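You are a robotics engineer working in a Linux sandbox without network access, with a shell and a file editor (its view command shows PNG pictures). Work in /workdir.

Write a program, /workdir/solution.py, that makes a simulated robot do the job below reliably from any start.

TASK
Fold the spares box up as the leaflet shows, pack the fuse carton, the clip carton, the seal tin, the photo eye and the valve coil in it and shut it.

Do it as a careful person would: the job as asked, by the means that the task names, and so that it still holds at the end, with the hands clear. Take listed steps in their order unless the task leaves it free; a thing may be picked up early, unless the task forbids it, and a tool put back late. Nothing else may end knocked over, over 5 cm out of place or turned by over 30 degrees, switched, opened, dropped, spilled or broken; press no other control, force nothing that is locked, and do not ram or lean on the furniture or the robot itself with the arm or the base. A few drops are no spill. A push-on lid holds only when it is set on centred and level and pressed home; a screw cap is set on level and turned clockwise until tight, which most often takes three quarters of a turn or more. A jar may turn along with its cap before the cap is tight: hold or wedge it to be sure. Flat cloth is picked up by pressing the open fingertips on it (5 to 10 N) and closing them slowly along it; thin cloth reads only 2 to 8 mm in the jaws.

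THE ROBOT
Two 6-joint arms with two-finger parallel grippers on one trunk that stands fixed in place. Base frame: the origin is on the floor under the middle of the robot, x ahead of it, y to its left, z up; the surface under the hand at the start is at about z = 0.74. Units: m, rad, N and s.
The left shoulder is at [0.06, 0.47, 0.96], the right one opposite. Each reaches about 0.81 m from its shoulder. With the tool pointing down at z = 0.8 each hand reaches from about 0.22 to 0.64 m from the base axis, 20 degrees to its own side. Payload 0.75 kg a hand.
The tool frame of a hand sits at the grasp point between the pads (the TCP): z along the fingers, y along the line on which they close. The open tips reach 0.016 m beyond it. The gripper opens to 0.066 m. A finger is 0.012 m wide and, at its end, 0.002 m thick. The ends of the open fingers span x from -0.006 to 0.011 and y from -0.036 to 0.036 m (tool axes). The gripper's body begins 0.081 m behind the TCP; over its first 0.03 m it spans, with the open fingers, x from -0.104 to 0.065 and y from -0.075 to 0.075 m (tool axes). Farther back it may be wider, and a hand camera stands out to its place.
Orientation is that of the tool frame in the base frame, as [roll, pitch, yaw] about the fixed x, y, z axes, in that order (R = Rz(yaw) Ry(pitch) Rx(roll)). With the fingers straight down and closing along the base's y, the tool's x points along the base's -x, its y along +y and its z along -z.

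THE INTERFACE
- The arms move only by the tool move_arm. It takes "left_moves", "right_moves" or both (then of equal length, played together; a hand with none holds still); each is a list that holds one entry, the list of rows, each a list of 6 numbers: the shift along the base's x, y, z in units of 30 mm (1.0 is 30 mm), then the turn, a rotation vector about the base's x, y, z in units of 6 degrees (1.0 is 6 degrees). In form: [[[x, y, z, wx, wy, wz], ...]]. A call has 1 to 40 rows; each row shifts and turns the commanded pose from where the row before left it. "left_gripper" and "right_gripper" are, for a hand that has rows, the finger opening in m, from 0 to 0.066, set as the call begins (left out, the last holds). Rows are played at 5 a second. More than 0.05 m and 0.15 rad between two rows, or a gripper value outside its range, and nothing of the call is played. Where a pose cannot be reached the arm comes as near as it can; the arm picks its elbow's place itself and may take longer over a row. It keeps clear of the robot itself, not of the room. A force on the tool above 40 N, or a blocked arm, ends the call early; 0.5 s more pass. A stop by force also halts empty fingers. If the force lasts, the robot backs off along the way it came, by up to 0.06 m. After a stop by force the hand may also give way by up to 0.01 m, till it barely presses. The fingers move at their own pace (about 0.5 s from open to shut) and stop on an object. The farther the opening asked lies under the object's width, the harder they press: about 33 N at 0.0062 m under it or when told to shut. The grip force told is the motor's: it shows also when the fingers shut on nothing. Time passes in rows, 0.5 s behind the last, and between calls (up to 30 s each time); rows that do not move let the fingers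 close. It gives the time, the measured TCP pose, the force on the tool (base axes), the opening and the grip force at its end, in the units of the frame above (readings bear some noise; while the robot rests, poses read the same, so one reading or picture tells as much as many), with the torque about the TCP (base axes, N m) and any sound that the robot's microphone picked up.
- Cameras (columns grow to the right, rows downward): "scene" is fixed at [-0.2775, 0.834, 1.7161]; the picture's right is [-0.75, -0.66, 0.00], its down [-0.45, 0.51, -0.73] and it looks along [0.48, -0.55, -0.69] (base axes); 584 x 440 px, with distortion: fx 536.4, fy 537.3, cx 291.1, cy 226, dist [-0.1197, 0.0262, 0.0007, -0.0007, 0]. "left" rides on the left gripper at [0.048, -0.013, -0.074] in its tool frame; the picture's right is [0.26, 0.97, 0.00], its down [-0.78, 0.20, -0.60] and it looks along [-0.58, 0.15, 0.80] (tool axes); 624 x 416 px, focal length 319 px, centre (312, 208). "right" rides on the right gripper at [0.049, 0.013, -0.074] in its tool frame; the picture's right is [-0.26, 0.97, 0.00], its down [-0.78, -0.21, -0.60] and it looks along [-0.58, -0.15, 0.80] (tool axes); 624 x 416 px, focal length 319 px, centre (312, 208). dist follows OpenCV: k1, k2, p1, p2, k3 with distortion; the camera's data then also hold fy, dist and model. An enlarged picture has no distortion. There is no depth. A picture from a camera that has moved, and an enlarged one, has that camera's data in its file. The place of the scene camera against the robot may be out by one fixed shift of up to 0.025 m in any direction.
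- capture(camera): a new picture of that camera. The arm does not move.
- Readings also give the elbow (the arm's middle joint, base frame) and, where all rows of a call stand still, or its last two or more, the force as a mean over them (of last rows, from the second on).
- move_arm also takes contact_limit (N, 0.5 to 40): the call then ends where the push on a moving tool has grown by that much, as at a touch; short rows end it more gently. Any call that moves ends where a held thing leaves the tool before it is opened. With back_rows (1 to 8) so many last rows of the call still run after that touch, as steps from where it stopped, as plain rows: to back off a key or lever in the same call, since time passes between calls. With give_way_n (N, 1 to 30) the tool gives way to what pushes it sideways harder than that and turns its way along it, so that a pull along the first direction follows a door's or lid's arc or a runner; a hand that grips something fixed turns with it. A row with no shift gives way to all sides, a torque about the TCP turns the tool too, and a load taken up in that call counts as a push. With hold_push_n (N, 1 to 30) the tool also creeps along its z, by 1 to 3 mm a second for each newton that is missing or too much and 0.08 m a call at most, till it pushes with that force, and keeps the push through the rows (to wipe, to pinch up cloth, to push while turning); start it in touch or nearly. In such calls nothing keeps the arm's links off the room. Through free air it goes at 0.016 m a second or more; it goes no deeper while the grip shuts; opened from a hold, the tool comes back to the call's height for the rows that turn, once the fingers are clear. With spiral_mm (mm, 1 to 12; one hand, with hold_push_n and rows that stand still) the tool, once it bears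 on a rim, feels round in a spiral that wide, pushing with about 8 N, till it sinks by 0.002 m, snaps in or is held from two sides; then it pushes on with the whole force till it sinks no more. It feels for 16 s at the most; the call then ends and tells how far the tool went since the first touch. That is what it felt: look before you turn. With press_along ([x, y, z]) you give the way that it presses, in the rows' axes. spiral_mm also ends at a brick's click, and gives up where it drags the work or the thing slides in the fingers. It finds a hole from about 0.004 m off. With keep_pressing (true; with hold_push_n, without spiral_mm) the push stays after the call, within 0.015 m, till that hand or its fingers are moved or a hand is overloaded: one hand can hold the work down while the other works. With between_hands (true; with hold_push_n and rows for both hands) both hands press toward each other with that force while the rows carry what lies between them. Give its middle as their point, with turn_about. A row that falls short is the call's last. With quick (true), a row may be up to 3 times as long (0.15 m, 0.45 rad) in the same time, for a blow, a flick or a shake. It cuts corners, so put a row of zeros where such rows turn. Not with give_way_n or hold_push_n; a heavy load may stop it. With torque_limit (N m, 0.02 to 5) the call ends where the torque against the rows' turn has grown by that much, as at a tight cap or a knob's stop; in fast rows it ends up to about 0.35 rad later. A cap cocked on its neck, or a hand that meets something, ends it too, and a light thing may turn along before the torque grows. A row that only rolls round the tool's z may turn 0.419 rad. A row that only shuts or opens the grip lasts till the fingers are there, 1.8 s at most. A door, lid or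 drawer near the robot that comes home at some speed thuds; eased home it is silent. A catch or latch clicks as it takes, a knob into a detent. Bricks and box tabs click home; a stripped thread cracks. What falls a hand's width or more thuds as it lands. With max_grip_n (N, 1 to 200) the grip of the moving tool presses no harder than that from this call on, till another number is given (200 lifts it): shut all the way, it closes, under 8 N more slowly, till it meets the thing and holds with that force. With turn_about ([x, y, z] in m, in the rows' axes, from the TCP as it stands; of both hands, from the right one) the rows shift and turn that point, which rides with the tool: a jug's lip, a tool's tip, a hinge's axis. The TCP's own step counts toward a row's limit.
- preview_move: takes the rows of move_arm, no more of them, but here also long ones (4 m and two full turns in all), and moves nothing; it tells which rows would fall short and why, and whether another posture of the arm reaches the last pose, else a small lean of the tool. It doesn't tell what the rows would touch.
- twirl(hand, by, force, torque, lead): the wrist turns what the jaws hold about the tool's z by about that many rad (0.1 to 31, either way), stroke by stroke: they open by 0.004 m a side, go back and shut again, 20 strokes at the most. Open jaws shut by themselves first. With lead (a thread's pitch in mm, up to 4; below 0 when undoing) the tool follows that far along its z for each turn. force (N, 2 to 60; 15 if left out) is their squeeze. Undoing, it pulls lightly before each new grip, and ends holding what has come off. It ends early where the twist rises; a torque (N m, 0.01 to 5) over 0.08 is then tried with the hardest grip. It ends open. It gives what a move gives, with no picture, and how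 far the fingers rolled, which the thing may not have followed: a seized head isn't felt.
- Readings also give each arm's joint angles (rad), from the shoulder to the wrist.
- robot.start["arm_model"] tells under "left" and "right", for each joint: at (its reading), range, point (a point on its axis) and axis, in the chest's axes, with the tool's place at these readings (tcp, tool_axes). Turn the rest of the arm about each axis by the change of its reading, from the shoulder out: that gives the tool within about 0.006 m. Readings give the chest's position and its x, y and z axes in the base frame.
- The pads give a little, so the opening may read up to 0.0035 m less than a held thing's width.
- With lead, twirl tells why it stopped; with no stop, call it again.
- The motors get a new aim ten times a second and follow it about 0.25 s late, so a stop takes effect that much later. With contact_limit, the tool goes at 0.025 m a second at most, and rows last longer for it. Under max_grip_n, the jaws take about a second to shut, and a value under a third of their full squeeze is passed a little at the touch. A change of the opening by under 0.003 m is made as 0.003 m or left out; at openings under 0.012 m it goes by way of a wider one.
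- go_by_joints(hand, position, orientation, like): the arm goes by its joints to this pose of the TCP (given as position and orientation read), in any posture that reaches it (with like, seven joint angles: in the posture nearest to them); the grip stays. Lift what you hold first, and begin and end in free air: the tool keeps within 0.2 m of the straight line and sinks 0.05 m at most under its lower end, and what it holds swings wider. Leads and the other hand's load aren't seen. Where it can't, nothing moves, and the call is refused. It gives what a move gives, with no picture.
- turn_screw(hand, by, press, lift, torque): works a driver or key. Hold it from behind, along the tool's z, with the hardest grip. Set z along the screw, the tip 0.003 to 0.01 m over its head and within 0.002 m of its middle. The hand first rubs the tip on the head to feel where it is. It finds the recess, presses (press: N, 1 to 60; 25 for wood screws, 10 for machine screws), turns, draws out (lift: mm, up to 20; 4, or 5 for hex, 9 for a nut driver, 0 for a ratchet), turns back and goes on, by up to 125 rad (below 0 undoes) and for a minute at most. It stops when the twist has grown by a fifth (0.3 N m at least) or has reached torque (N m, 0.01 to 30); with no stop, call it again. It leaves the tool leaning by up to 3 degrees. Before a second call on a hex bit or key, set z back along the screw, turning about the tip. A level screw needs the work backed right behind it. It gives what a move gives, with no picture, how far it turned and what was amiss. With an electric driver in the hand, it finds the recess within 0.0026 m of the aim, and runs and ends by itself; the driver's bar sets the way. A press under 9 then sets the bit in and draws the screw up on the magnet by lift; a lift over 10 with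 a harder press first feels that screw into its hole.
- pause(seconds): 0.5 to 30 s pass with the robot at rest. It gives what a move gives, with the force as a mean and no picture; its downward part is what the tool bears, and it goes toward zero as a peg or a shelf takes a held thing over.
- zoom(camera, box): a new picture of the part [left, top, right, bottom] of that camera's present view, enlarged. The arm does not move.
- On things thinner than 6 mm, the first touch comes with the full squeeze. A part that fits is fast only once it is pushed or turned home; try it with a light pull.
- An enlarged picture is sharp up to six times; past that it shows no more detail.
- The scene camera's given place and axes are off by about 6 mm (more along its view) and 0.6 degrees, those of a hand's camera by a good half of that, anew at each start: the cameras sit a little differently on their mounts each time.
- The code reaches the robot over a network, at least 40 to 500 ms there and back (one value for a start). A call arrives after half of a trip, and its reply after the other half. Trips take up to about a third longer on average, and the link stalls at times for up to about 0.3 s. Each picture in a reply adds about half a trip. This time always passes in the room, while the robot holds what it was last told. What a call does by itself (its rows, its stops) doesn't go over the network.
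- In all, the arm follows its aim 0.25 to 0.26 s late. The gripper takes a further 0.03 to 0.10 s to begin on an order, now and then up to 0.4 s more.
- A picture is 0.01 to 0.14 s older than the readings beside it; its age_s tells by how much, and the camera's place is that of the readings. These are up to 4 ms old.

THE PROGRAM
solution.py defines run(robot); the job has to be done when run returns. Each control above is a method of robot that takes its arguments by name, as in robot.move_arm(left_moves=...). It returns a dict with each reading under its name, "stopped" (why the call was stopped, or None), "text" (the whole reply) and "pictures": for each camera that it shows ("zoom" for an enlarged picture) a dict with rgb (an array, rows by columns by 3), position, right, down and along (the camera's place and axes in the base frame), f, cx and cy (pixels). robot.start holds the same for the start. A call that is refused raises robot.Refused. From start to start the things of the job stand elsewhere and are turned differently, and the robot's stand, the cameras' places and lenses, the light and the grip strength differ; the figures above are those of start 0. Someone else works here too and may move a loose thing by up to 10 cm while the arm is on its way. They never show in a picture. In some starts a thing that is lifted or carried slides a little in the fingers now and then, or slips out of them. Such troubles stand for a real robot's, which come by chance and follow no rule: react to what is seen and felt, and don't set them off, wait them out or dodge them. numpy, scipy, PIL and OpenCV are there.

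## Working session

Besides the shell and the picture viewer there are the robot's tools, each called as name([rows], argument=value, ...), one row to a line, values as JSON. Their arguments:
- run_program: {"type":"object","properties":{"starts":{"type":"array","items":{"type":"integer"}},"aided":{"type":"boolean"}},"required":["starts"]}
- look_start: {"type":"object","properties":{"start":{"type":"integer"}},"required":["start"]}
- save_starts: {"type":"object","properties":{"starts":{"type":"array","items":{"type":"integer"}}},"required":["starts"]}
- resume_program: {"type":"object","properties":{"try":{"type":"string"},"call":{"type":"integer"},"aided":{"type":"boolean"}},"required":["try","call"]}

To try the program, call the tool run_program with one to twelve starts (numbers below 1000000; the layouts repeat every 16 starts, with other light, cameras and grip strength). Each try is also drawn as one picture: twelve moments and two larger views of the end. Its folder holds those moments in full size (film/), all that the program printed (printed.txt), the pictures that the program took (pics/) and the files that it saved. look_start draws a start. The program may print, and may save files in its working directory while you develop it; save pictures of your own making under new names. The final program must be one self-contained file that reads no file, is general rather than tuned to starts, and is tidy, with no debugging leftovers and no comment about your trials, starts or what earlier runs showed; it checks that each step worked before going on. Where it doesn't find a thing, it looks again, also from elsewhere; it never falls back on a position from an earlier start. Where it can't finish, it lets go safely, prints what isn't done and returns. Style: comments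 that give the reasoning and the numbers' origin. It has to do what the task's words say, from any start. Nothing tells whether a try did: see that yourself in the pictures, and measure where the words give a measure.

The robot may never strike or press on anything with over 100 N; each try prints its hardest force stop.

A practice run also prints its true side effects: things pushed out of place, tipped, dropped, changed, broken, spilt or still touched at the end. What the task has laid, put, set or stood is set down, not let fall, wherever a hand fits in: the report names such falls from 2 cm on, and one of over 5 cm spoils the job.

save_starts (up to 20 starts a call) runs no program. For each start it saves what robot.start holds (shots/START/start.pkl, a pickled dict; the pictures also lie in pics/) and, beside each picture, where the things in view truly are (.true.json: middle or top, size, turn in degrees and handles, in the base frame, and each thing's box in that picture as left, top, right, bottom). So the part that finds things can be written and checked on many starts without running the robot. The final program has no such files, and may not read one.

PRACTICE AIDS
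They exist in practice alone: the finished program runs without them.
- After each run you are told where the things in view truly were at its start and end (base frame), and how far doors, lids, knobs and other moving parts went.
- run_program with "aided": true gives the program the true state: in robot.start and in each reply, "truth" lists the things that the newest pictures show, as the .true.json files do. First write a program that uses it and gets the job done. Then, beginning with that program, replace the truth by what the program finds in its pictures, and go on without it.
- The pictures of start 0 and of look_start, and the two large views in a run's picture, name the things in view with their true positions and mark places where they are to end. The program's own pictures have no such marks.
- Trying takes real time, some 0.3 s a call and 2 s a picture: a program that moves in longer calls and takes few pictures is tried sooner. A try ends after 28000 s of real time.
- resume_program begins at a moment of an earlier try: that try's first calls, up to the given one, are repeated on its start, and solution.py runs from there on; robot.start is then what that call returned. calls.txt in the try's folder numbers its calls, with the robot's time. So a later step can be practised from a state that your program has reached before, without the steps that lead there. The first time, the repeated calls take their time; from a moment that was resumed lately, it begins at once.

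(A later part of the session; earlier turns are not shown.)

```bash
cd /workdir; ls; cat solution.py; wc -l lib/*.py
```

```text
dev
lib
pics
runs
shots
solution.py
start0
import sys; sys.path.insert(0,'/workdir')
from lib.dev import *
def run(robot):
    rig,st=restore(robot,'007_start2','cal'); B=np.eye(4); L,R=rig.L,rig.R; out=[]
    for k,(p,z) in enumerate([([520,470],[0,0,-1]),([330,400],[0.1,0.3,-1])]):
        ps={L:(np.array(p),np.array(z)),R:(np.array(p)*[1,-1],np.array(z)*[1,-1,1])}
        h=lambda d:{a:hand(B,np.r_[P,740]+np.array(d)*[1,a.side,1],Z,[0,1,0]) for a,(P,Z) in ps.items()}
        rig.swing({a:a.solve(T) for a,T in h([0,0,50]).items()}); rig.go(h([0,0,8]),tol=0.001)
        for d in [(0,0,2),(0,0,-1),(0,0,-4),(0,0,-7),(0,0,-10),(0,0,-12),(-4,0,-12),(-8,0,-12),(-12,0,-12),(-4,0,-12),(4,0,-12),(4,10,-12),(4,20,-12),(4,30,-12),(4,10,-12),(4,-10,-12),(4,-30,-12),(0,0,-6),(0,0,0)]:
            r=rig.go(h(d),pace=0.005,learn=False)
            for a in (L,R): out.append((k,a.name,d,a.q.copy(),a.qc.copy(),a.aim.copy(),np.r_[r[a.name+'_force'],r[a.name+'_torque']],a.chain.jac(a.q)[1],tip_of(a,B)))
        rig.go(h([0,0,60]))
    pickle.dump(out,open('out.pkl','wb'))
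  108 lib/arm.py
   51 lib/boxm.py
   60 lib/calib.py
   33 lib/dev.py
   47 lib/fit0.py
   42 lib/kin.py
  341 total
```

```bash
cd /workdir; cat lib/kin.py lib/arm.py lib/dev.py
```

```text
import numpy as np
from scipy.spatial.transform import Rotation as Rot
JOINTS=[0,1,3,4,5,6]
def rotv(v):
    v=np.asarray(v,float); a=np.sqrt(v@v)
    if a<1e-12: return np.eye(3)
    x,y,z=v/a; K=np.array([[0,-z,y],[z,0,-x],[-y,x,0]])
    return np.eye(3)+np.sin(a)*K+(1-np.cos(a))*K@K
def logr(R): return Rot.from_matrix(R).as_rotvec()
def unit(v): v=np.asarray(v,float); return v/np.linalg.norm(v)
def pose(R,p):
    T=np.eye(4);T[:3,:3]=R;T[:3,3]=p;return T
def inv(T): return pose(T[:3,:3].T,-T[:3,:3].T@T[:3,3])
def apply(T,X): return np.asarray(X)@T[:3,:3].T+T[:3,3]
def read_pose(r,h): return pose(Rot.from_euler('xyz',r[h+'_orientation']).as_matrix(),r[h+'_position'])
def read_q(r,h): return np.array(r[h+'_joint angles'])[JOINTS]
class Chain:
    def __init__(s,start,h):
        m=start['arm_model'][h]; c=np.array([0,0,start['chest position'][2]])
        s.at=np.array(m['at'])[JOINTS]; s.lim=np.array(m['range'])[JOINTS]
        s.pt=np.array(m['point'])[JOINTS]+c; ax=np.array(m['axis'])[JOINTS]; s.ax=ax/np.linalg.norm(ax,axis=1)[:,None]
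        s.T0=pose(Rot.from_matrix(np.array(m['tool_axes']).T).as_matrix(),np.array(m['tcp'])+c)
    def fk(s,q,full=False):
        R=np.eye(3);p=np.zeros(3);P=[];A=[]
        for j in range(6):
            P.append(R@s.pt[j]+p);A.append(R@s.ax[j])
            Rj=rotv(s.ax[j]*(q[j]-s.at[j])); p=p+R@(s.pt[j]-Rj@s.pt[j]); R=R@Rj
        T=pose(R,p)@s.T0
        return (T,np.array(P),np.array(A)) if full else T
    def jac(s,q):
        T,P,A=s.fk(q,True); return T,np.vstack([np.cross(A,T[:3,3]-P).T,A.T])
    def ik(s,T,q,it=40):
        q=np.array(q,float)
        for _ in range(it):
            F,J=s.jac(q); e=np.r_[T[:3,3]-F[:3,3],logr(T[:3,:3]@F[:3,:3].T)]
            if np.abs(e).max()<2e-5: return q,True
            d=np.linalg.solve(J.T@J+1e-5*np.eye(6),J.T@e); d*=min(1,0.4/np.abs(d).max())
            q=np.clip(q+d,s.lim[:,0],s.lim[:,1])
        return q,False
def tool(z,y):
    z=unit(z); y=np.asarray(y,float); y=unit(y-(y@z)*z); return np.stack([np.cross(y,z),y,z],1)
def row(A,B): return list(np.r_[(B[:3,3]-A[:3,3])/0.03,np.degrees(logr(B[:3,:3]@A[:3,:3].T))/6])
from lib.kin import *
def step(v): return pose(rotv(v[3:]),v[:3])
def between(A,B,t): return pose(rotv(t*logr(B[:3,:3]@A[:3,:3].T))@A[:3,:3],A[:3,3]+t*(B[:3,3]-A[:3,3]))
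class Fail(Exception): pass
BAND=np.array([0.0028,0.0125,0.0075,0.004,0.0055,0.003])
class Arm:
    def __init__(s,start,name):
        s.name=name; s.side=1 if name=='left' else -1
        s.chain=Chain(start,name); s.q=read_q(start,name); s.aim=s.q.copy()
        s.cmd=pose(tool([0,0,-1],[0,1,0]),start[name+'_position']); s.qc=s.chain.ik(s.cmd,s.q)[0]
        s.bias=s.qc-s.q; s.way=np.zeros(6); s.band=BAND.copy()
        s.cal=np.zeros(18); s.width=start[name+'_gripper_width']
        from lib.boxm import cam_pose
        s.mount=inv(read_pose(start,name))@cam_pose(start['pictures'][name])
    def fk(s,q=None,cal=None):
        cal=s.cal if cal is None else cal
        return s.stand(cal)@s.chain.fk((s.q if q is None else q)+cal[:6])
    def stand(s,cal):
        c=s.chain.pt[1]; R=rotv(cal[9:12]); return pose(R,c-R@c+cal[6:9])
    def cam(s,q=None,cal=None):
        cal=s.cal if cal is None else cal
        return s.fk(q,cal)@s.mount@step(cal[12:])
    def ik(s,T,seed=None):
        q,ok=s.chain.ik(inv(s.stand(s.cal))@T,(s.aim if seed is None else seed)+s.cal[:6])
        return q-s.cal[:6] if ok else None
    def solve(s,T):
        """closed-form style seed: elbow up, wrist bent down"""
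        c=s.chain; w=T[:3,3]-0.2*T[:3,2]; d=w-c.pt[1]; r=np.linalg.norm(d)
        if r>0.6: return None
        q=np.array([-s.side*np.arctan2(d[1],d[0]),0.4,1.4,0,1.0,0]); 
        F=s.fk(q); q[5]=np.clip(-s.side*np.arctan2(F[:3,1]@T[:3,0]*-1+F[:3,0]@T[:3,1]*1,F[:3,0]@T[:3,0]+F[:3,1]@T[:3,1])*-1,-2.9,2.9)
        best=None
        for q6 in (q[5],-q[5],0):
            q[5]=q6; a=s.ik(T,q)
            if a is not None and abs(a[3])<1.6: return a
            best=a if best is None else best
        return best
class Rig:
    def __init__(s,robot):
        s.robot=robot; s.L=Arm(robot.start,'left'); s.R=Arm(robot.start,'right'); s.arms=[s.L,s.R]; s.last=robot.start
    def play(s,paths,grip=None,learn=True,takeup=True,**kw):
        """paths: {arm: list of joint readings to pass, one per row}"""
        n=max(len(p) for p in paths.values()); rows={}; q0={}
        for a,path in paths.items():
            path=list(path)+[path[-1]]*(n-len(path)); at=a.q.copy(); q0[a]=a.q.copy(); out=[]
            for k,q in enumerate(path):
                far=np.abs(q-at)>0.0011; way=np.where(far,np.sign(q-at),a.way)
                if k==0 and takeup: out.append(np.where(far,at+a.bias+way*a.band,a.qc))
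                a.way=way; at=np.where(far,q,at)
                a.qc=np.where(far,q+a.bias+way*a.band,a.qc); out.append(a.qc)
            a.aim=np.array(path[-1]); rows[a]=[]
            for qc in out:
                T=a.chain.fk(qc); rows[a].append([T])
                m=int(max(np.linalg.norm(T[:3,3]-a.cmd[:3,3])/0.048,np.linalg.norm(logr(T[:3,:3]@a.cmd[:3,:3].T))/0.145))+1
                rows[a][-1]=[x/m for x in row(a.cmd,T)],m; a.cmd=T
        flat={a:[] for a in rows}
        for k in range(len(next(iter(rows.values())))):
            m=max(rows[a][k][1] for a in rows)
            for a in rows: flat[a]+=[[float(x*rows[a][k][1]/m) for x in rows[a][k][0]]]*m
        n=len(next(iter(flat.values())))
        for k in range(0,n,40):
            args={a.name+'_moves':[flat[a][k:k+40]] for a in flat}
            for a,w in (grip or {}).items(): args[a.name+'_gripper']=float(w)
            r=s.note(s.robot.move_arm(**args,**kw))
            if r['stopped']:
                print('STOPPED',r['stopped'])
                for a in paths: s.resync(a)
                return r
        if learn:
            for a in paths:
                lag=a.qc-a.q; moved=(a.q-q0[a])*a.way>0.001
                a.bias=np.where(moved,a.bias+0.7*(lag-a.way*a.band-a.bias),np.clip(a.bias,lag-a.band,lag+a.band))
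        return r
    def resync(s,a):
        a.qc=a.q+a.bias; a.cmd=a.chain.fk(a.qc); a.aim=a.q.copy(); a.way[:]=0
    def note(s,r):
        s.last=r
        for a in s.arms:
            if a.name+'_joint angles' in r: a.q=read_q(r,a.name); a.width=r[a.name+'_gripper_width']
        return r
    def swing(s,goals,grip=None,pace=0.09):
        n=max(int(np.abs(q-a.aim).max()/pace)+1 for a,q in goals.items())
        t=np.arange(1,n+2)/(n+1); t=t+0.5*(t*t*(3-2*t)-t)
        return s.play({a:[a.aim+(q-a.aim)*u for u in t] for a,q in goals.items()},grip,takeup=False)
    def track(s,a,poses):
        q=a.aim; out=[]
        for T in poses:
            q=a.ik(T,q)
            if q is None: raise Fail('%s arm cannot reach %s'%(a.name,T[:3,3].round(3)))
            out.append(q)
        return out
    def line(s,a,T,pace=0.015,turn=0.1):
        A=a.fk(a.aim); n=int(max(np.linalg.norm(T[:3,3]-A[:3,3])/pace,np.linalg.norm(logr(T[:3,:3]@A[:3,:3].T))/turn))+1
        return s.track(a,[between(A,T,(k+1)/n) for k in range(n)])
    def go(s,goals,pace=0.015,grip=None,tol=None,learn=True):
        r=s.play({a:s.line(a,T,pace) for a,T in goals.items()},grip,learn)
        if tol: r=s.settle(list(goals),tol) or r
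        return r
    def miss(s,a): return a.fk()[:3,3]-a.fk(a.aim)[:3,3]
    def settle(s,arms,tol=0.0015,tries=3):
        r=None
        for _ in range(tries):
            off=[a for a in arms if np.linalg.norm(s.miss(a))>tol]
            if not off: break
            r=s.play({a:[a.aim] for a in off},takeup=False)
        return r
    def picture(s,a):
        r=s.robot.capture(camera=a.name); p=dict(r['pictures'][a.name]); p['q']=a.q.copy(); p['arm']=a; s.truth=r.get('truth'); return p
import pickle,os,json
from lib.calib import *
np.set_printoptions(linewidth=200,suppress=True,legacy='1.25')
class Counter:
    """counts calls so that a checkpoint can be resumed"""
    def __init__(s,robot,n=0): s._r=robot; s.n=n; s.start=robot.start; s.Refused=robot.Refused
    def __getattr__(s,k):
        f=getattr(s._r,k)
        def g(**kw): s.n+=1; return f(**kw)
        return g
def checkpoint(rig,name,**state):
    rb=rig.robot; rig.robot=None; last=rig.last; rig.last={k:v for k,v in last.items() if k!='pictures'}
    pickle.dump((rig,state,rb.n),open(f'{name}.ckpt','wb')); rig.robot=rb
    print('CKPT',os.path.basename(os.getcwd()),name,'call',rb.n,'t',last.get('clock'))
def restore(robot,run,name):
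    rig,state,n=pickle.load(open(f'/workdir/runs/{run}/{name}.ckpt','rb')); rig.robot=Counter(robot,n); return rig,state
def tr(r): return {t['name'].replace('spares box ','').replace('spares box','base'):t for t in r['truth']}
def hand(B,tip,z,y,finger=0,w=0.0):
    """tool pose with a fingertip (finger=+-1: inner face of that finger at opening w) at tip (mm, box frame)"""
    R=B[:3,:3]@tool(z,y); return pose(R,apply(B,np.array(tip)/1000)-R@[0.003,finger*w/2,0.016])
def tip_of(a,B,finger=0,w=0.0): return (1000*apply(inv(B)@a.fk(),[0.003,finger*w/2,0.016])).round(1)
SHORT={'left side':'sL','right side':'sR','left front ear':'feL','right front ear':'feR','left back ear':'beL','right back ear':'beR','front wall':'fr','wall top':'top','inner wall':'in','back wall':'bk','lid':'lid','left lid wing':'wL','right lid wing':'wR','lid flap':'flap'}
def state(r):
    t=tr(r); s=''
    if 'base' in t: s='B%s %d t%d '%((np.array(t['base']['centre'])*1000).round().astype(int).tolist(),t['base']['yaw'],t['base']['tilt'])
    return s+' '.join('%s=%d'%(v,t[k]['now']) for k,v in SHORT.items() if k in t and abs(t[k]['now'])>0.5)
def snap(rig,cam='scene'):
    r=rig.robot.capture(camera=cam); print('   snap',state(r)); return r
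def zoom_at(rig,P,size=0.22,pic=None):
    p=pic or pickle.load(open('/workdir/shots/%s/start.pkl'%START,'rb'))['pictures']['scene']
    c=apply(inv(cam_pose(p)),P); u,v=project(p,c); h=size*p['f']/c[2]
    return rig.robot.zoom(camera='scene',box=[int(max(0,u-h)),int(max(0,v-h*.75)),int(min(583,u+h)),int(min(439,v+h*.75))])
START=os.path.basename(os.getcwd()).split('start')[-1].split('_')[0]
```

```bash
cd /workdir; cat lib/boxm.py lib/fit0.py lib/calib.py; cat dev/show.py dev/p.sh
```

```text
import numpy as np, cv2
from lib.kin import *
TABLE=0.74; HALF_T=0.0015
def _mm(p): return np.array(p,float)/1000
def _sym(half): return half+[(-x,y) for x,y in half[::-1]]
# name: (parent, point on hinge, hinge axis, outline)
PANELS={
 'base':(None,(0,0),(1,0),_sym([(96.4,-81.6),(96.4,81.6)])),
 'front':('base',(0,-81.6),(-1,0),_sym([(98,-134.7),(98,-81.6)])),
 'top':('front',(0,-134.7),(-1,0),_sym([(94.2,-141.5),(94.2,-134.7)])),
 'inner':('top',(0,-141.5),(-1,0),_sym([(36,-192.8),(37.5,-195.8),(69.5,-195.8),(71,-192.8),(91.3,-192.8),(94.2,-141.5)])),
 'back':('base',(0,81.6),(1,0),_sym([(96.6,81.6),(96.6,134.5)])),
 'lid':('back',(0,134.5),(1,0),_sym([(92,134.5),(92,287.6)])),
 'flap':('lid',(0,287.6),(1,0),_sym([(87,287.6),(75.6,332)])),
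}
for _s,_n in((1,'R'),(-1,'L')):
    _f=lambda P:[(_s*x,y) for x,y in P][::_s]
    PANELS['side'+_n]=('base',(_s*96.4,0),(0,-_s),_f([(96.4,-78.2),(150,-78.2),(150,78.2),(96.4,78.2)]))
    PANELS['fear'+_n]=('side'+_n,(0,-78.2),(-1,0),_f([(99.5,-138.2),(138,-138.2),(148,-118),(148,-78.2),(99.5,-78.2)]))
    PANELS['bear'+_n]=('side'+_n,(0,78.2),(1,0),_f([(99.5,78.2),(148,78.2),(148,118),(138,138.2),(99.5,138.2)]))
    PANELS['wing'+_n]=('lid',(_s*92,0),(0,-_s),_f([(92,139),(96,140.5),(110,147),(125,165),(137,189.7),(137,263),(92,279.5)]))
HINGES=[n for n in PANELS if n!='base']
def panel_frames(ang):
    F={'base':np.eye(4)}
    for n in HINGES:
        par,pt,ax,_=PANELS[n]; p=np.r_[_mm(pt),HALF_T]; R=rotv(np.r_[ax,0]*np.radians(ang.get(n,0)))
        F[n]=F[par]@pose(R,p-R@p)
    return F
def box_pose(x,y,yaw,z=TABLE): return pose(rotv([0,0,yaw]),[x,y,z])
def cam_pose(p): return pose(Rot.from_matrix(np.stack([p['right'],p['down'],p['along']],1)).as_matrix(),p['position'])
def project(p,Xc):
    x=Xc[...,0]/Xc[...,2];y=Xc[...,1]/Xc[...,2]
    if 'dist' in p:
        k1,k2,p1,p2,k3=p['dist'];r=np.minimum(x*x+y*y,1.5);g=1+r*(k1+r*(k2+r*k3))
        x,y=x*g+2*p1*x*y+p2*(r+2*x*x),y*g+p1*(r+2*y*y)+2*p2*x*y
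    return np.stack([p['f']*x+p['cx']-0.5,p.get('fy',p['f'])*y+p['cy']-0.5],-1)
def draw(p,Tcb,ang={},col=(0,255,0),im=None,S=1):
    im=cv2.resize(p['rgb'],None,fx=S,fy=S,interpolation=cv2.INTER_CUBIC) if im is None else im
    F=panel_frames(ang)
    for n,(_,_,_,o) in PANELS.items():
        X=apply(Tcb@F[n],np.c_[_mm(o),np.full(len(o),2*HALF_T)])
        for a,b in zip(X,np.roll(X,-1,0)):
            L=a+(b-a)*np.linspace(0,1,12)[:,None]; L=L[L[:,2]>0.02]
            if len(L)>1: cv2.polylines(im,[np.round(((project(p,L)+.5)*S-.5)*8).astype(np.int32)],False,col,1,cv2.LINE_AA,3)
    return im
def sheet(ims,cols,fn,scale=1):
    h=max(i.shape[0] for i in ims);w=max(i.shape[1] for i in ims)
    W=np.zeros((h*-(-len(ims)//cols),w*cols,3),np.uint8)
    for k,i in enumerate(ims): W[k//cols*h:k//cols*h+i.shape[0],k%cols*w:k%cols*w+i.shape[1]]=i
    if scale!=1: W=cv2.resize(W,None,fx=scale,fy=scale,interpolation=cv2.INTER_AREA)
    cv2.imwrite(fn,W[...,::-1])
from lib.boxm import *
from scipy.ndimage import map_coordinates
def _samples(step=0.005):
    P=[];N=[];names=[]
    polys={n:_mm(v[3]) for n,v in PANELS.items()}
    for n,o in polys.items():
        for a,b in zip(o,np.roll(o,-1,0)):
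            L=np.linalg.norm(b-a)
            if L<0.008: continue
            k=max(1,int((L-0.004)/step)); t=(0.002+(np.arange(k)+.5)/k*(L-0.004))/L; nn=np.array([(b-a)[1],-(b-a)[0]])/L
            for p in a+(b-a)*t[:,None]:
                if any(cv2.pointPolygonTest((q*1000).astype(np.float32),tuple((p+nn*d)*1000),False)>=0 for m,q in polys.items() for d in (0.001,0.005)): continue
                P.append(p);N.append(nn)
    return np.array(P),np.array(N)
from lib.boxm import _mm
SP,SN=_samples()
def feats(p):
    im=cv2.GaussianBlur(p['rgb'].astype(np.float32),(0,0),0.7)
    return im[...,0]-im[...,2],im.mean(2),(im[...,0]-im[...,2])/(im.sum(2)+20)
def match(p,F,Tcb,rng):
    c=inv(Tcb)[:3,3]; z=np.where(((c[:2]-SP)*SN).sum(1)>0,0.0,0.003)
    X=np.c_[SP,z]; Xc=apply(Tcb,X); uv=project(p,Xc)
    t=project(p,apply(Tcb,X+np.c_[-SN[:,1],SN[:,0],0*z]*1e-3))-uv; n=np.c_[t[:,1],-t[:,0]]; n/=np.linalg.norm(n,axis=1)[:,None]
    o=project(p,apply(Tcb,X+np.c_[SN,0*z]*1e-3))-uv; n*=np.sign((n*o).sum(1))[:,None]
    H,W=F[0].shape; ok=(Xc[:,2]>0.03)&(uv[:,0]>3)&(uv[:,1]>3)&(uv[:,0]<W-4)&(uv[:,1]<H-4)
    X,uv,n=X[ok],uv[ok],n[ok]
    s=np.arange(-rng-6,rng+6.1,1.0); G=uv[:,None]+n[:,None]*s[None,:,None]
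    rb,lum,ch=[map_coordinates(f,[G[...,1],G[...,0]],order=1,mode='nearest') for f in F]
    card=ch>0.12; ref=np.median(lum[card]) if card.any() else 100
    card&=lum>0.35*ref; tab=(ch<0.06)&(lum>0.5*ref)
    K=len(s); idx=np.arange(6,K-6)
    good=card[:,idx-4]&card[:,idx-6]&tab[:,idx+4]&tab[:,idx+6]
    g=(rb[:,idx-1]-rb[:,idx+1])*good; b=np.argmax(g*(1-0.3*np.abs(s[idx])/rng),1); i=np.arange(len(b)); val=g[i,b]>6
    k=idx[b]; hi=ch[i,k-4];lo=ch[i,k+4]
    w=np.stack([np.clip((ch[i,k+d]-lo)/(hi-lo+1e-6),0,1) for d in range(-3,4)],1).sum(1)
    off=s[k]-3.5+w
    return X[val],(uv+n*off[:,None])[val],n[val],ok.sum()
def step(v): return pose(rotv(v[3:]),v[:3])
def fit_cam(p,Tcb,prior=(0.015,0.06)):
    from scipy.optimize import least_squares
    F=feats(p); v=np.zeros(6)
    for rng,sc in [(40,8),(25,4),(12,2),(6,1),(4,0.7)]:
        X,uv,n,tot=match(p,F,step(v)@Tcb,rng)
        f=lambda v:np.r_[((project(p,apply(step(v)@Tcb,X))-uv)*n).sum(1)/sc,v[:3]/prior[0],v[3:]/prior[1]]
        R=least_squares(f,v,loss='cauchy'); v=R.x
    r=f(v)[:-6]*sc; cov=np.linalg.inv(R.jac.T@R.jac)
    return step(v)@Tcb,dict(X=X,uv=uv,n=n,r=r,tot=tot,sd=np.sqrt(np.diag(cov)))
from lib.fit0 import *
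from lib.arm import *
from scipy.optimize import least_squares
PRIOR=np.r_[[0.012,0.012,0.012,0.05,0.05,0.012],[0.007]*3,[0.008]*3,[0.003]*3,[0.007]*3]
def view_candidates(a,B,rng,n=120):
    out=[]
    for _ in range(4000):
        look=apply(B,[rng.uniform(-0.09,0.09),rng.uniform(-0.14,0.26),0])
        az=np.arctan2(look[1]-a.side*0.47,look[0]-0.06)+rng.uniform(-1.5,1.5); t=rng.uniform(0,0.75); ya=rng.uniform(-np.pi,np.pi)
        R=tool([np.sin(t)*np.cos(az),np.sin(t)*np.sin(az),-np.cos(t)],[np.cos(ya),np.sin(ya),0]); C=pose(R,[0,0,0])@a.mount
        if C[2,2]>-0.65: continue
        p=look-C[:3,2]*rng.uniform(0.22,0.34)-C[:3,3]; T=pose(R,p)
        if p[2]<0.84 or not 0.27<p[0]<B[0,3]+0.05: continue
        q=a.solve(T)
        if q is None or q[2]<0.55 or q[4]<0.35 or abs(q[5])>2.4 or abs(q[3])>1.3: continue
        out.append(q)
        if len(out)==n: break
    return out
def cal_jac(a,q,f):
    T=f(q,a.cal); J=[]
    for k in range(18):
        D=inv(T)@f(q,a.cal+np.eye(18)[k]*1e-5); J.append(np.r_[D[:3,3],logr(D[:3,:3])]/1e-5)
    return np.array(J).T
def choose_views(a,B,n):
    cand=view_candidates(a,B,np.random.default_rng(0),70)
    Js=[cal_jac(a,q,a.cam)/np.array([0.0015]*3+[0.004]*3)[:,None] for q in cand]
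    H=np.diag(PRIOR**-2.); pick=[]
    for _ in range(n):
        k=max((k for k in range(len(cand)) if k not in pick),key=lambda k:np.linalg.slogdet(H+Js[k].T@Js[k])[1]); pick.append(k); H=H+Js[k].T@Js[k]
    return sorted([cand[k] for k in pick],key=lambda q:q[5])
def bundle(rig,views,b,b0):
    def res(x):
        r=[x[:18]/PRIOR,x[18:36]/PRIOR,(x[36:]-b0)/[0.012,0.012,0.03]]; B=box_pose(*x[36:])
        for v in views:
            a=v['arm']; D=inv(B@inv(v['Tcb']))@a.cam(v['q'],x[:18] if a is rig.L else x[18:36])
            r.append(v['W']@np.r_[D[:3,3],logr(D[:3,:3])])
        return np.concatenate(r)
    x=least_squares(res,np.r_[rig.L.cal,rig.R.cal,b],loss='soft_l1',f_scale=2,x_scale=np.r_[PRIOR,PRIOR,0.01,0.01,0.03]).x
    rig.L.cal,rig.R.cal=x[:18],x[18:36]
    return x[36:],np.linalg.norm(res(x)[39:].reshape(-1,6),axis=1)
def measure_view(p,B):
    a=p['arm']; Tcb,i=fit_cam(p,inv(a.cam(p['q']))@B)
    f=lambda v:((project(p,apply(inv(step(v))@Tcb,i['X']))-i['uv'])*i['n']).sum(1)
    good=np.abs(i['r'])<0.7
    if good.sum()<35 or good.mean()<0.7: return None
    J=np.stack([(f(np.eye(6)[k]*1e-5)-f(np.zeros(6)))/1e-5 for k in range(6)],1)[good]
    cov=np.linalg.inv(J.T@J*8/len(J)/0.25**2+1e-3*np.eye(6))+np.diag([0.0005]*3+[0.0015]*3)**2
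    return dict(arm=a,q=p['q'],Tcb=Tcb,W=np.linalg.cholesky(np.linalg.inv(cov)).T,n=good.sum())
def park_q(a): return a.solve(pose(tool([0,0,-1],[0,1,0]),[0.34,0.42*a.side,0.98]))
def calibrate(rig,b0,n=8):
    b=np.array(b0); views=[]
    rig.swing({a:park_q(a) for a in rig.arms},{a:0.0 for a in rig.arms})
    for a in rig.arms:
        for q in choose_views(a,box_pose(*b),n):
            rig.swing({a:q},pace=0.12); rig.play({a:[q]},takeup=False)
            v=measure_view(rig.picture(a),box_pose(*b))
            if v: views.append(v); b,e=bundle(rig,views,b,b0)
        rig.swing({a:park_q(a)},pace=0.12)
    print('calib',len(views),[v['n'] for v in views],e.round(1)); print(b.round(4)); print((rig.L.cal*1000).round(1)); print((rig.R.cal*1000).round(1))
    return b
import sys,glob; sys.path.insert(0,'/workdir')
from lib.boxm import *
# usage: show.py [run] [pattern] [cols] [scale] [slice]
a=sys.argv[1:]+[None]*5
run=sorted(glob.glob('/workdir/runs/%s*'%(a[0] if a[0] and a[0]!='-' else '')))[-1]
fs=sorted(glob.glob(run+'/'+(a[1] or 'pics/*zoom.png')))
if a[4]: fs=eval('fs[%s]'%a[4]) if ':' in a[4] else [fs[int(i)] for i in a[4].split(',')]
ims=[cv2.imread(f)[...,::-1].copy() for f in fs]
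for f,i in zip(fs,ims):
    i[:]=(255*(i/255.)**0.8).astype(np.uint8); cv2.putText(i,f.split('/')[-1][:-4],(4,16),0,0.55,(255,0,255),2)
sheet(ims,int(a[2] or 3),'/tmp/a.png',float(a[3] or 0.8)); print(run,len(fs))
cat $(ls -d /workdir/runs/* | tail -1)/printed.txt | head -${1:-100}
```

View /workdir/start0/pics/000_scene.png

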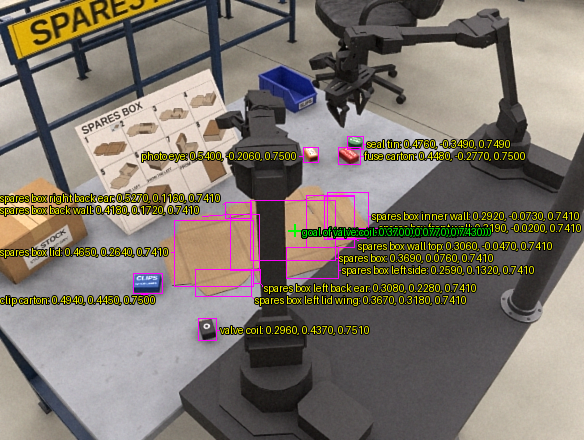

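```bash
cd /workdir; ls runs dev pics start0 start0/pics shots/2 shots/2/pics; cat runs/011_start2/printed.txt | head -60; ls runs/011_start2; cat runs/012_start2/printed.txt | head -40; cat shots/2/pics/*scene.true.json | head -c 5000
```

```text
dev:
cal11.pkl
cal2.pkl
geom.py
p.sh
rect.py
show.py
start_poses.json
v1.py
v2.py
v3.py
v4.py
v5.py
v6.py
v7.py
v8.py

pics:

runs:
002_start9
003_start10
004_start0
005_start11
005_start2
006_start2
007_start2
008_start2
009_start2
010_start2
011_start2
012_start2
013_start2

shots/2:
pics
start.pkl

shots/2/pics:
000_left.json
000_left.png
000_left.true.json
000_right.json
000_right.png
000_right.true.json
000_scene.json
000_scene.png
000_scene.true.json

start0:
pics

start0/pics:
000_left.json
000_left.png
000_right.json
000_right.png
000_scene.json
000_scene.png
[ 1.11  0.67  1.44  0.04  1.   -0.4 ]
   snap B[397, -9, 741] 2 t0 
down in [-88.4  28.8   4. ] out [-153.8   28.4    1.5] w 65.5 0.0 [-3.6, 4.6, 15.3] B[398, -10, 741] 3 t0 
CKPT 011_start2 down call 58 t 115.2
grip in [-90.3  24.6   4. ] out [-145.4   24.4    1.6] w 55.1 9.1 [-3.9, 6.7, 9.5] B[402, -12, 741] 3 t0 
3 in [-92.1  23.7   5. ] out [-144.3   23.9    7.3] w 52.2 0.0 [-4.2, 6.3, 9.2] B[403, -12, 741] 3 t0 sL=0
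8 in [-91.5  24.5   4. ] out [-142.8   24.5   10.9] w 51.8 0.0 [-5.3, 7.4, 10.2] B[403, -12, 741] 3 t0 sL=0
15 in [-91.5  24.9   4. ] out [-141.7   24.7   17. ] w 51.8 0.0 [-4.2, 6.9, 9.9] B[403, -12, 741] 3 t0 sL=0
22 in [-91.6  24.6   4.5] out [-139.8   24.6   23.6] w 51.8 0.0 [-5.7, 6.2, 8.6] B[403, -12, 741] 3 t0 sL=0
30 in [-91.4  24.7   4.9] out [-136.4   24.5   30.5] w 51.8 0.0 [-5.8, 6.5, 8.7] B[403, -12, 741] 3 t0 sL=0
40 in [-91.5  25.3   4.9] out [-130.9   25.1   37.9] w 51.4 0.1 [-6.1, 4.8, 9.2] B[403, -12, 741] 3 t0 sL=0
Traceback (most recent call last):
  File "solution.py", line 16, in run
    rep(phi,rig.play({L:rig.line(L,hl(phi,-4,L.width),turn=0.03)},learn=False))
                        ~~~~~~~~^^^^^^^^^^^^^^^^^^^^^^^^^^^^^^^^
  File "/workdir/lib/arm.py", line 94, in line
    return s.track(a,[between(A,T,(k+1)/n) for k in range(n)])
           ~~~~~~~^^^^^^^^^^^^^^^^^^^^^^^^^^^^^^^^^^^^^^^^^^^^
  File "/workdir/lib/arm.py", line 89, in track
    if q is None: raise Fail('%s arm cannot reach %s'%(a.name,T[:3,3].round(3)))
                  ^^^^^^^^^^^^^^^^^^^^^^^^^^^^^^^^^^^^^^^^^^^^^^^^^^^^^^^^^^^^^^
lib.arm.Fail: left arm cannot reach [0.303 0.018 0.766]
calls.txt
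down.ckpt
film
film.png
pics
printed.txt
solution.py
down in [-85.   22.7   3.9] out [-150.5   21.4    1.1] w 65.5 0.0 [-5.9, 11.8, 22.9] B[402, -15, 741] 3 t0 
grip in [-84.8  22.2   4.5] out [-145.4   20.9    1.8] w 60.7 9.0 [-4.0, 7.6, 25.0] B[401, -15, 741] 3 t0 
0 in [-87.  22.   4.] out [-145.8   21.2    3.3] w 58.8 9.2 [-6.6, 10.4, 20.6] B[402, -15, 741] 3 t0 sL=2
3 in [-87.1  21.6   4.6] out [-144.3   20.9    6.9] w 57.3 9.5 [-6.1, 9.2, 20.5] B[402, -16, 741] 3 t0 sL=5
8 in [-89.2  20.7   4.8] out [-143.6   20.3   11.6] w 54.8 8.4 [-6.5, 9.5, 20.6] B[403, -16, 741] 3 t0 sL=9
15 in [-89.   20.8   4.8] out [-141.    20.5   17.9] w 53.6 4.7 [-7.1, 9.6, 20.5] B[403, -16, 741] 3 t0 sL=16
22 in [-89.7  20.6   4.6] out [-137.2   20.4   23.3] w 51.1 0.0 [-5.6, 6.2, 19.8] B[403, -16, 741] 3 t0 sL=1
30 in [-89.6  20.7   4.8] out [-133.7   20.6   29.9] w 50.7 0.1 [-5.9, 6.1, 19.9] B[403, -16, 741] 3 t0 sL=1
38 in [-88.9  21.2   5.3] out [-128.5   21.2   36.3] w 50.3 0.0 [-5.8, 6.8, 19.7] B[403, -16, 741] 3 t0 sL=1
   snap B[403, -16, 741] 3 t0 sL=1
open in [-88.   21.3   4.1] out [-138.6   20.9   43.3] w 64.0 0.1 [4.9, -5.4, 20.0] B[404, -16, 741] 3 t0 sL=1
pause in [-88.   21.3   4.1] out [-138.6   20.9   43.3] w 64.0 0.0 [2.5, -3.2, 20.3] B[404, -16, 741] 3 t0 sL=1
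   snap B[404, -16, 741] 3 t0 sL=1
{"time_s": 0.0, "things": [{"name": "spares box", "centre": [0.397, -0.009, 0.741], "size": [0.193, 0.163, 0.003], "yaw": 2.0, "tilt": 0, "foot_top_z": [0.74, 0.743], "box": [257, 207, 352, 278]}, {"name": "fuse carton", "centre": [0.383, -0.287, 0.75], "size": [0.056, 0.036, 0.02], "yaw": -97.0, "tilt": 0, "foot_top_z": [0.74, 0.76]}, {"name": "spares box inside", "top": [0.397, -0.008, 0.743], "size": [0.166, 0.126], "yaw": 2.0}, {"name": "clip carton", "centre": [0.562, 0.375, 0.75], "size": [0.06, 0.04, 0.02], "yaw": 79.0, "tilt": 0, "foot_top_z": [0.74, 0.76], "box": [143, 325, 179, 361]}, {"name": "seal tin", "centre": [0.538, -0.311, 0.749], "size": [0.048, 0.048, 0.019], "yaw": -177.0, "tilt": 0, "foot_top_z": [0.74, 0.759], "box": [295, 145, 311, 159]}, {"name": "photo eye", "centre": [0.584, -0.224, 0.75], "size": [0.058, 0.03, 0.02], "yaw": 178.0, "tilt": 0, "foot_top_z": [0.74, 0.76], "box": [266, 158, 287, 173]}, {"name": "valve coil", "centre": [0.451, 0.382, 0.751], "size": [0.047, 0.03, 0.022], "yaw": 46.0, "tilt": 0, "foot_top_z": [0.74, 0.762], "box": [191, 355, 217, 379]}, {"name": "spares box left front ear", "centre": [0.279, -0.122, 0.741], "handles": [[0.29, -0.144, 0.741]], "moves": "turns", "axis": [-1.0, -0.04, 0.0], "pivot": [0.277, -0.093, 0.741], "now": -0.0, "shut_open": [90.0, 0.0], "box": [353, 213, 375, 234]}, {"name": "spares box wall top", "centre": [0.403, -0.147, 0.741], "moves": "turns", "axis": [-1.0, -0.04, 0.0], "pivot": [0.403, -0.144, 0.741], "now": -0.0, "shut_open": [90.0, 0.0], "box": [292, 193, 358, 213]}, {"name": "spares box front wall", "centre": [0.402, -0.117, 0.741], "moves": "turns", "axis": [-1.0, -0.04, 0.0], "pivot": [0.401, -0.091, 0.741], "now": -0.0, "shut_open": [90.0, 0.0], "box":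 [284, 194, 359, 228]}, {"name": "spares box inner wall", "centre": [0.404, -0.177, 0.741], "handles": [[0.405, -0.195, 0.741]], "moves": "turns", "axis": [-1.0, -0.04, 0.0], "pivot": [0.403, -0.151, 0.741], "now": -0.0, "shut_open": [90.0, 0.0], "box": [293, 182, 362, 212]}, {"name": "spares box left back ear", "centre": [0.27, 0.093, 0.741], "handles": [[0.279, 0.116, 0.741]], "moves": "turns", "axis": [1.0, 0.04, 0.0], "pivot": [0.27, 0.064, 0.741], "now": 0.0, "shut_open": [90.0, 0.0], "box": [325, 277, 353, 304]}, {"name": "spares box left side", "centre": [0.274, -0.014, 0.741], "moves": "turns", "axis": [-0.04, 1.0, 0.0], "pivot": [0.301, -0.013, 0.741], "now": 0.0, "shut_open": [90.0, 0.0], "box": [333, 229, 372, 284]}, {"name": "spares box back wall", "centre": [0.393, 0.099, 0.741], "moves": "turns", "axis": [1.0, 0.04, 0.0], "pivot": [0.394, 0.072, 0.741], "now": -0.0, "shut_open": [90.0, 0.0], "box": [248, 253, 332, 296]}, {"name": "spares box left lid wing", "centre": [0.276, 0.2, 0.741], "handles": [[0.259, 0.212, 0.741]], "moves": "turns", "axis": [-0.04, 1.0, 0.0], "pivot": [0.296, 0.198, 0.741], "now": 0.0, "shut_open": [90.0, 0.0], "box": [298, 297, 333, 353]}, {"name": "spares box lid", "centre": [0.388, 0.202, 0.741], "moves": "turns", "axis": [1.0, 0.04, 0.0], "pivot": [0.391, 0.125, 0.741], "now": 0.0, "shut_open": [90.0, 0.0], "box": [218, 270, 323, 355]}]}
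```

```bash
cd /workdir; cat runs/011_start2/solution.py; echo ------; cat runs/012_start2/solution.py; echo -----; cat dev/geom.py | head -60; cat runs/007_start2/printed.txt | head -20
```

```text
import sys; sys.path.insert(0,'/workdir')
from lib.dev import *
def run(robot):
    rig,st=restore(robot,'007_start2','cal'); B=box_pose(*st['b']); L,R=rig.L,rig.R
    def hl(phi,z,w=0.066,x=-88):
        s,c=np.sin(np.radians(phi)),np.cos(np.radians(phi))
        return hand(B,[x,30,z],[-s,-0.05,-c],[c,0,-s],1,w)
    rig.swing({L:L.solve(hl(-2,50))},{L:0.066}); print(L.aim.round(2))
    rig.go({L:hl(-2,10)},tol=0.001)
    def rep(n,r): print(n,'in',tip_of(L,B,1,L.width),'out',tip_of(L,B,-1,L.width),'w %.1f'%(L.width*1000),r['left_grip_force'],r['left_force'],state(r))
    snap(rig,'left')
    rep('down',rig.go({L:hl(-2,-4)},pace=0.003,learn=False))
    checkpoint(rig,'down',**st)
    rep('grip',rig.play({L:rig.line(L,hl(-2,-4,0.063))*3},{L:0.052},learn=False,max_grip_n=10))
    for phi in [3,8,15,22,30,40,48]:
        rep(phi,rig.play({L:rig.line(L,hl(phi,-4,L.width),turn=0.03)},learn=False))
    snap(rig,'left')
    rep('open',rig.play({L:rig.line(L,hl(48,-4,0.066))*3},{L:0.066},learn=False))
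    rep('pause',rig.robot.pause(seconds=5));snap(rig,'left')
------
import sys; sys.path.insert(0,'/workdir')
from lib.dev import *
def run(robot):
    rig,st=restore(robot,'011_start2','down'); B=box_pose(*st['b']); L,R=rig.L,rig.R
    def hl(phi,z,w=0.066,x=-88):
        s,c=np.sin(np.radians(phi)),np.cos(np.radians(phi))
        return hand(B,[x,30,z],[-s,-0.05,-c],[c,0,-s],1,w)
    def rep(n,r): print(n,'in',tip_of(L,B,1,L.width),'out',tip_of(L,B,-1,L.width),'w %.1f'%(L.width*1000),r['left_grip_force'],r['left_force'],state(r))
    Z=-14
    rep('down',rig.go({L:hl(-1.7,Z)},pace=0.003,learn=False))
    rep('grip',rig.play({L:rig.line(L,hl(-1.7,Z,0.063))*3},{L:0.052},learn=False,max_grip_n=8))
    for phi in [0,3,8,15,22,30,38]:
        rep(phi,rig.play({L:rig.line(L,hl(phi,Z,L.width),turn=0.03)},learn=False))
    snap(rig,'left')
    rep('open',rig.play({L:rig.line(L,hl(38,Z,0.066))*3},{L:0.066},learn=False))
    rep('pause',rig.robot.pause(seconds=5));snap(rig,'left')
-----
import json,numpy as np
from scipy.optimize import least_squares
obs=[];init={}
for s in range(16):
    seen={}
    for c in ['scene','left','right']:
        for t in json.load(open(f'shots/{s}/pics/000_{c}.true.json'))['things']: seen[t['name']]=t
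    b=seen['spares box']; init[s]=[*b['centre'][:2],np.radians(b['yaw'])]
    for n,t in seen.items():
        if not n.startswith('spares'): continue
        for k in ['centre','pivot','top']:
            if k in t: obs.append((s,n+':'+k,t[k][:2]))
        if 'handles' in t: obs.append((s,n+':h',t['handles'][0][:2]))
keys=sorted(set(o[1] for o in obs))
def res(x):
    P=x[:48].reshape(16,3);Q=x[48:].reshape(-1,2);r=[]
    for s,k,v in obs:
        q=Q[keys.index(k)];c,sn=np.cos(P[s,2]),np.sin(P[s,2])
        r+=[P[s,0]+c*q[0]-sn*q[1]-v[0],P[s,1]+sn*q[0]+c*q[1]-v[1]]
    r+=list(Q[keys.index('spares box:centre')]*100)+[Q[keys.index('spares box lid:centre')][0]*100]
    return np.array(r)
x=least_squares(res,np.r_[np.array([init[s] for s in range(16)]).ravel(),np.zeros(2*len(keys))]).x
for k,q in zip(keys,x[48:].reshape(-1,2)): print(k,np.round(q*1000,1))
print(res(x).std()); 
json.dump(x[:48].reshape(16,3).tolist(),open('dev/start_poses.json','w'))
print(np.round(np.degrees(x[:48].reshape(16,3)[:,2]),2))
calib 15 [69, 48, 87, 100, 74, 67, 40, 71, 48, 47, 110, 67, 45, 36, 76] [3.1 1.9 3.  2.  1.9 1.4 1.2 2.8 0.5 1.  1.  0.8 4.3 0.5 0.6]
[ 0.3979 -0.0064  0.0405]
[  6.8   6.5  -8.5 -47.9 -21.7  -8.2  -6.2  -0.9  -0.5   3.3  -2.9  -2.9  -0.7   1.3  -4.8  -0.2  -0.7   3.1]
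[-11.7   6.3  -8.5  43.7  42.8 -15.3   5.8   0.    1.1   0.1  -0.3  -4.9  -1.7   0.4  -4.2   1.2   4.7  -1.6]
CKPT 007_start2 cal call 51 t 105.6
75.52236318588257
[ 0.0004946  -0.00093631  0.00055728] [ 0.00001124 -0.00011623 -0.00066974]
[-0.00152231  0.00064309 -0.00044446] [ 0.00194881 -0.0007069   0.00116033]
[0.00069587 0.00036511 0.00042957] [0.00031835 0.00046713 0.00065235]
[-0.00019595 -0.00020369 -0.00024704] [-0.00075989  0.00016102  0.00013015]
[-0.00046868 -0.00074779  0.00002268] [-0.00237572  0.00122236  0.00016428]
```

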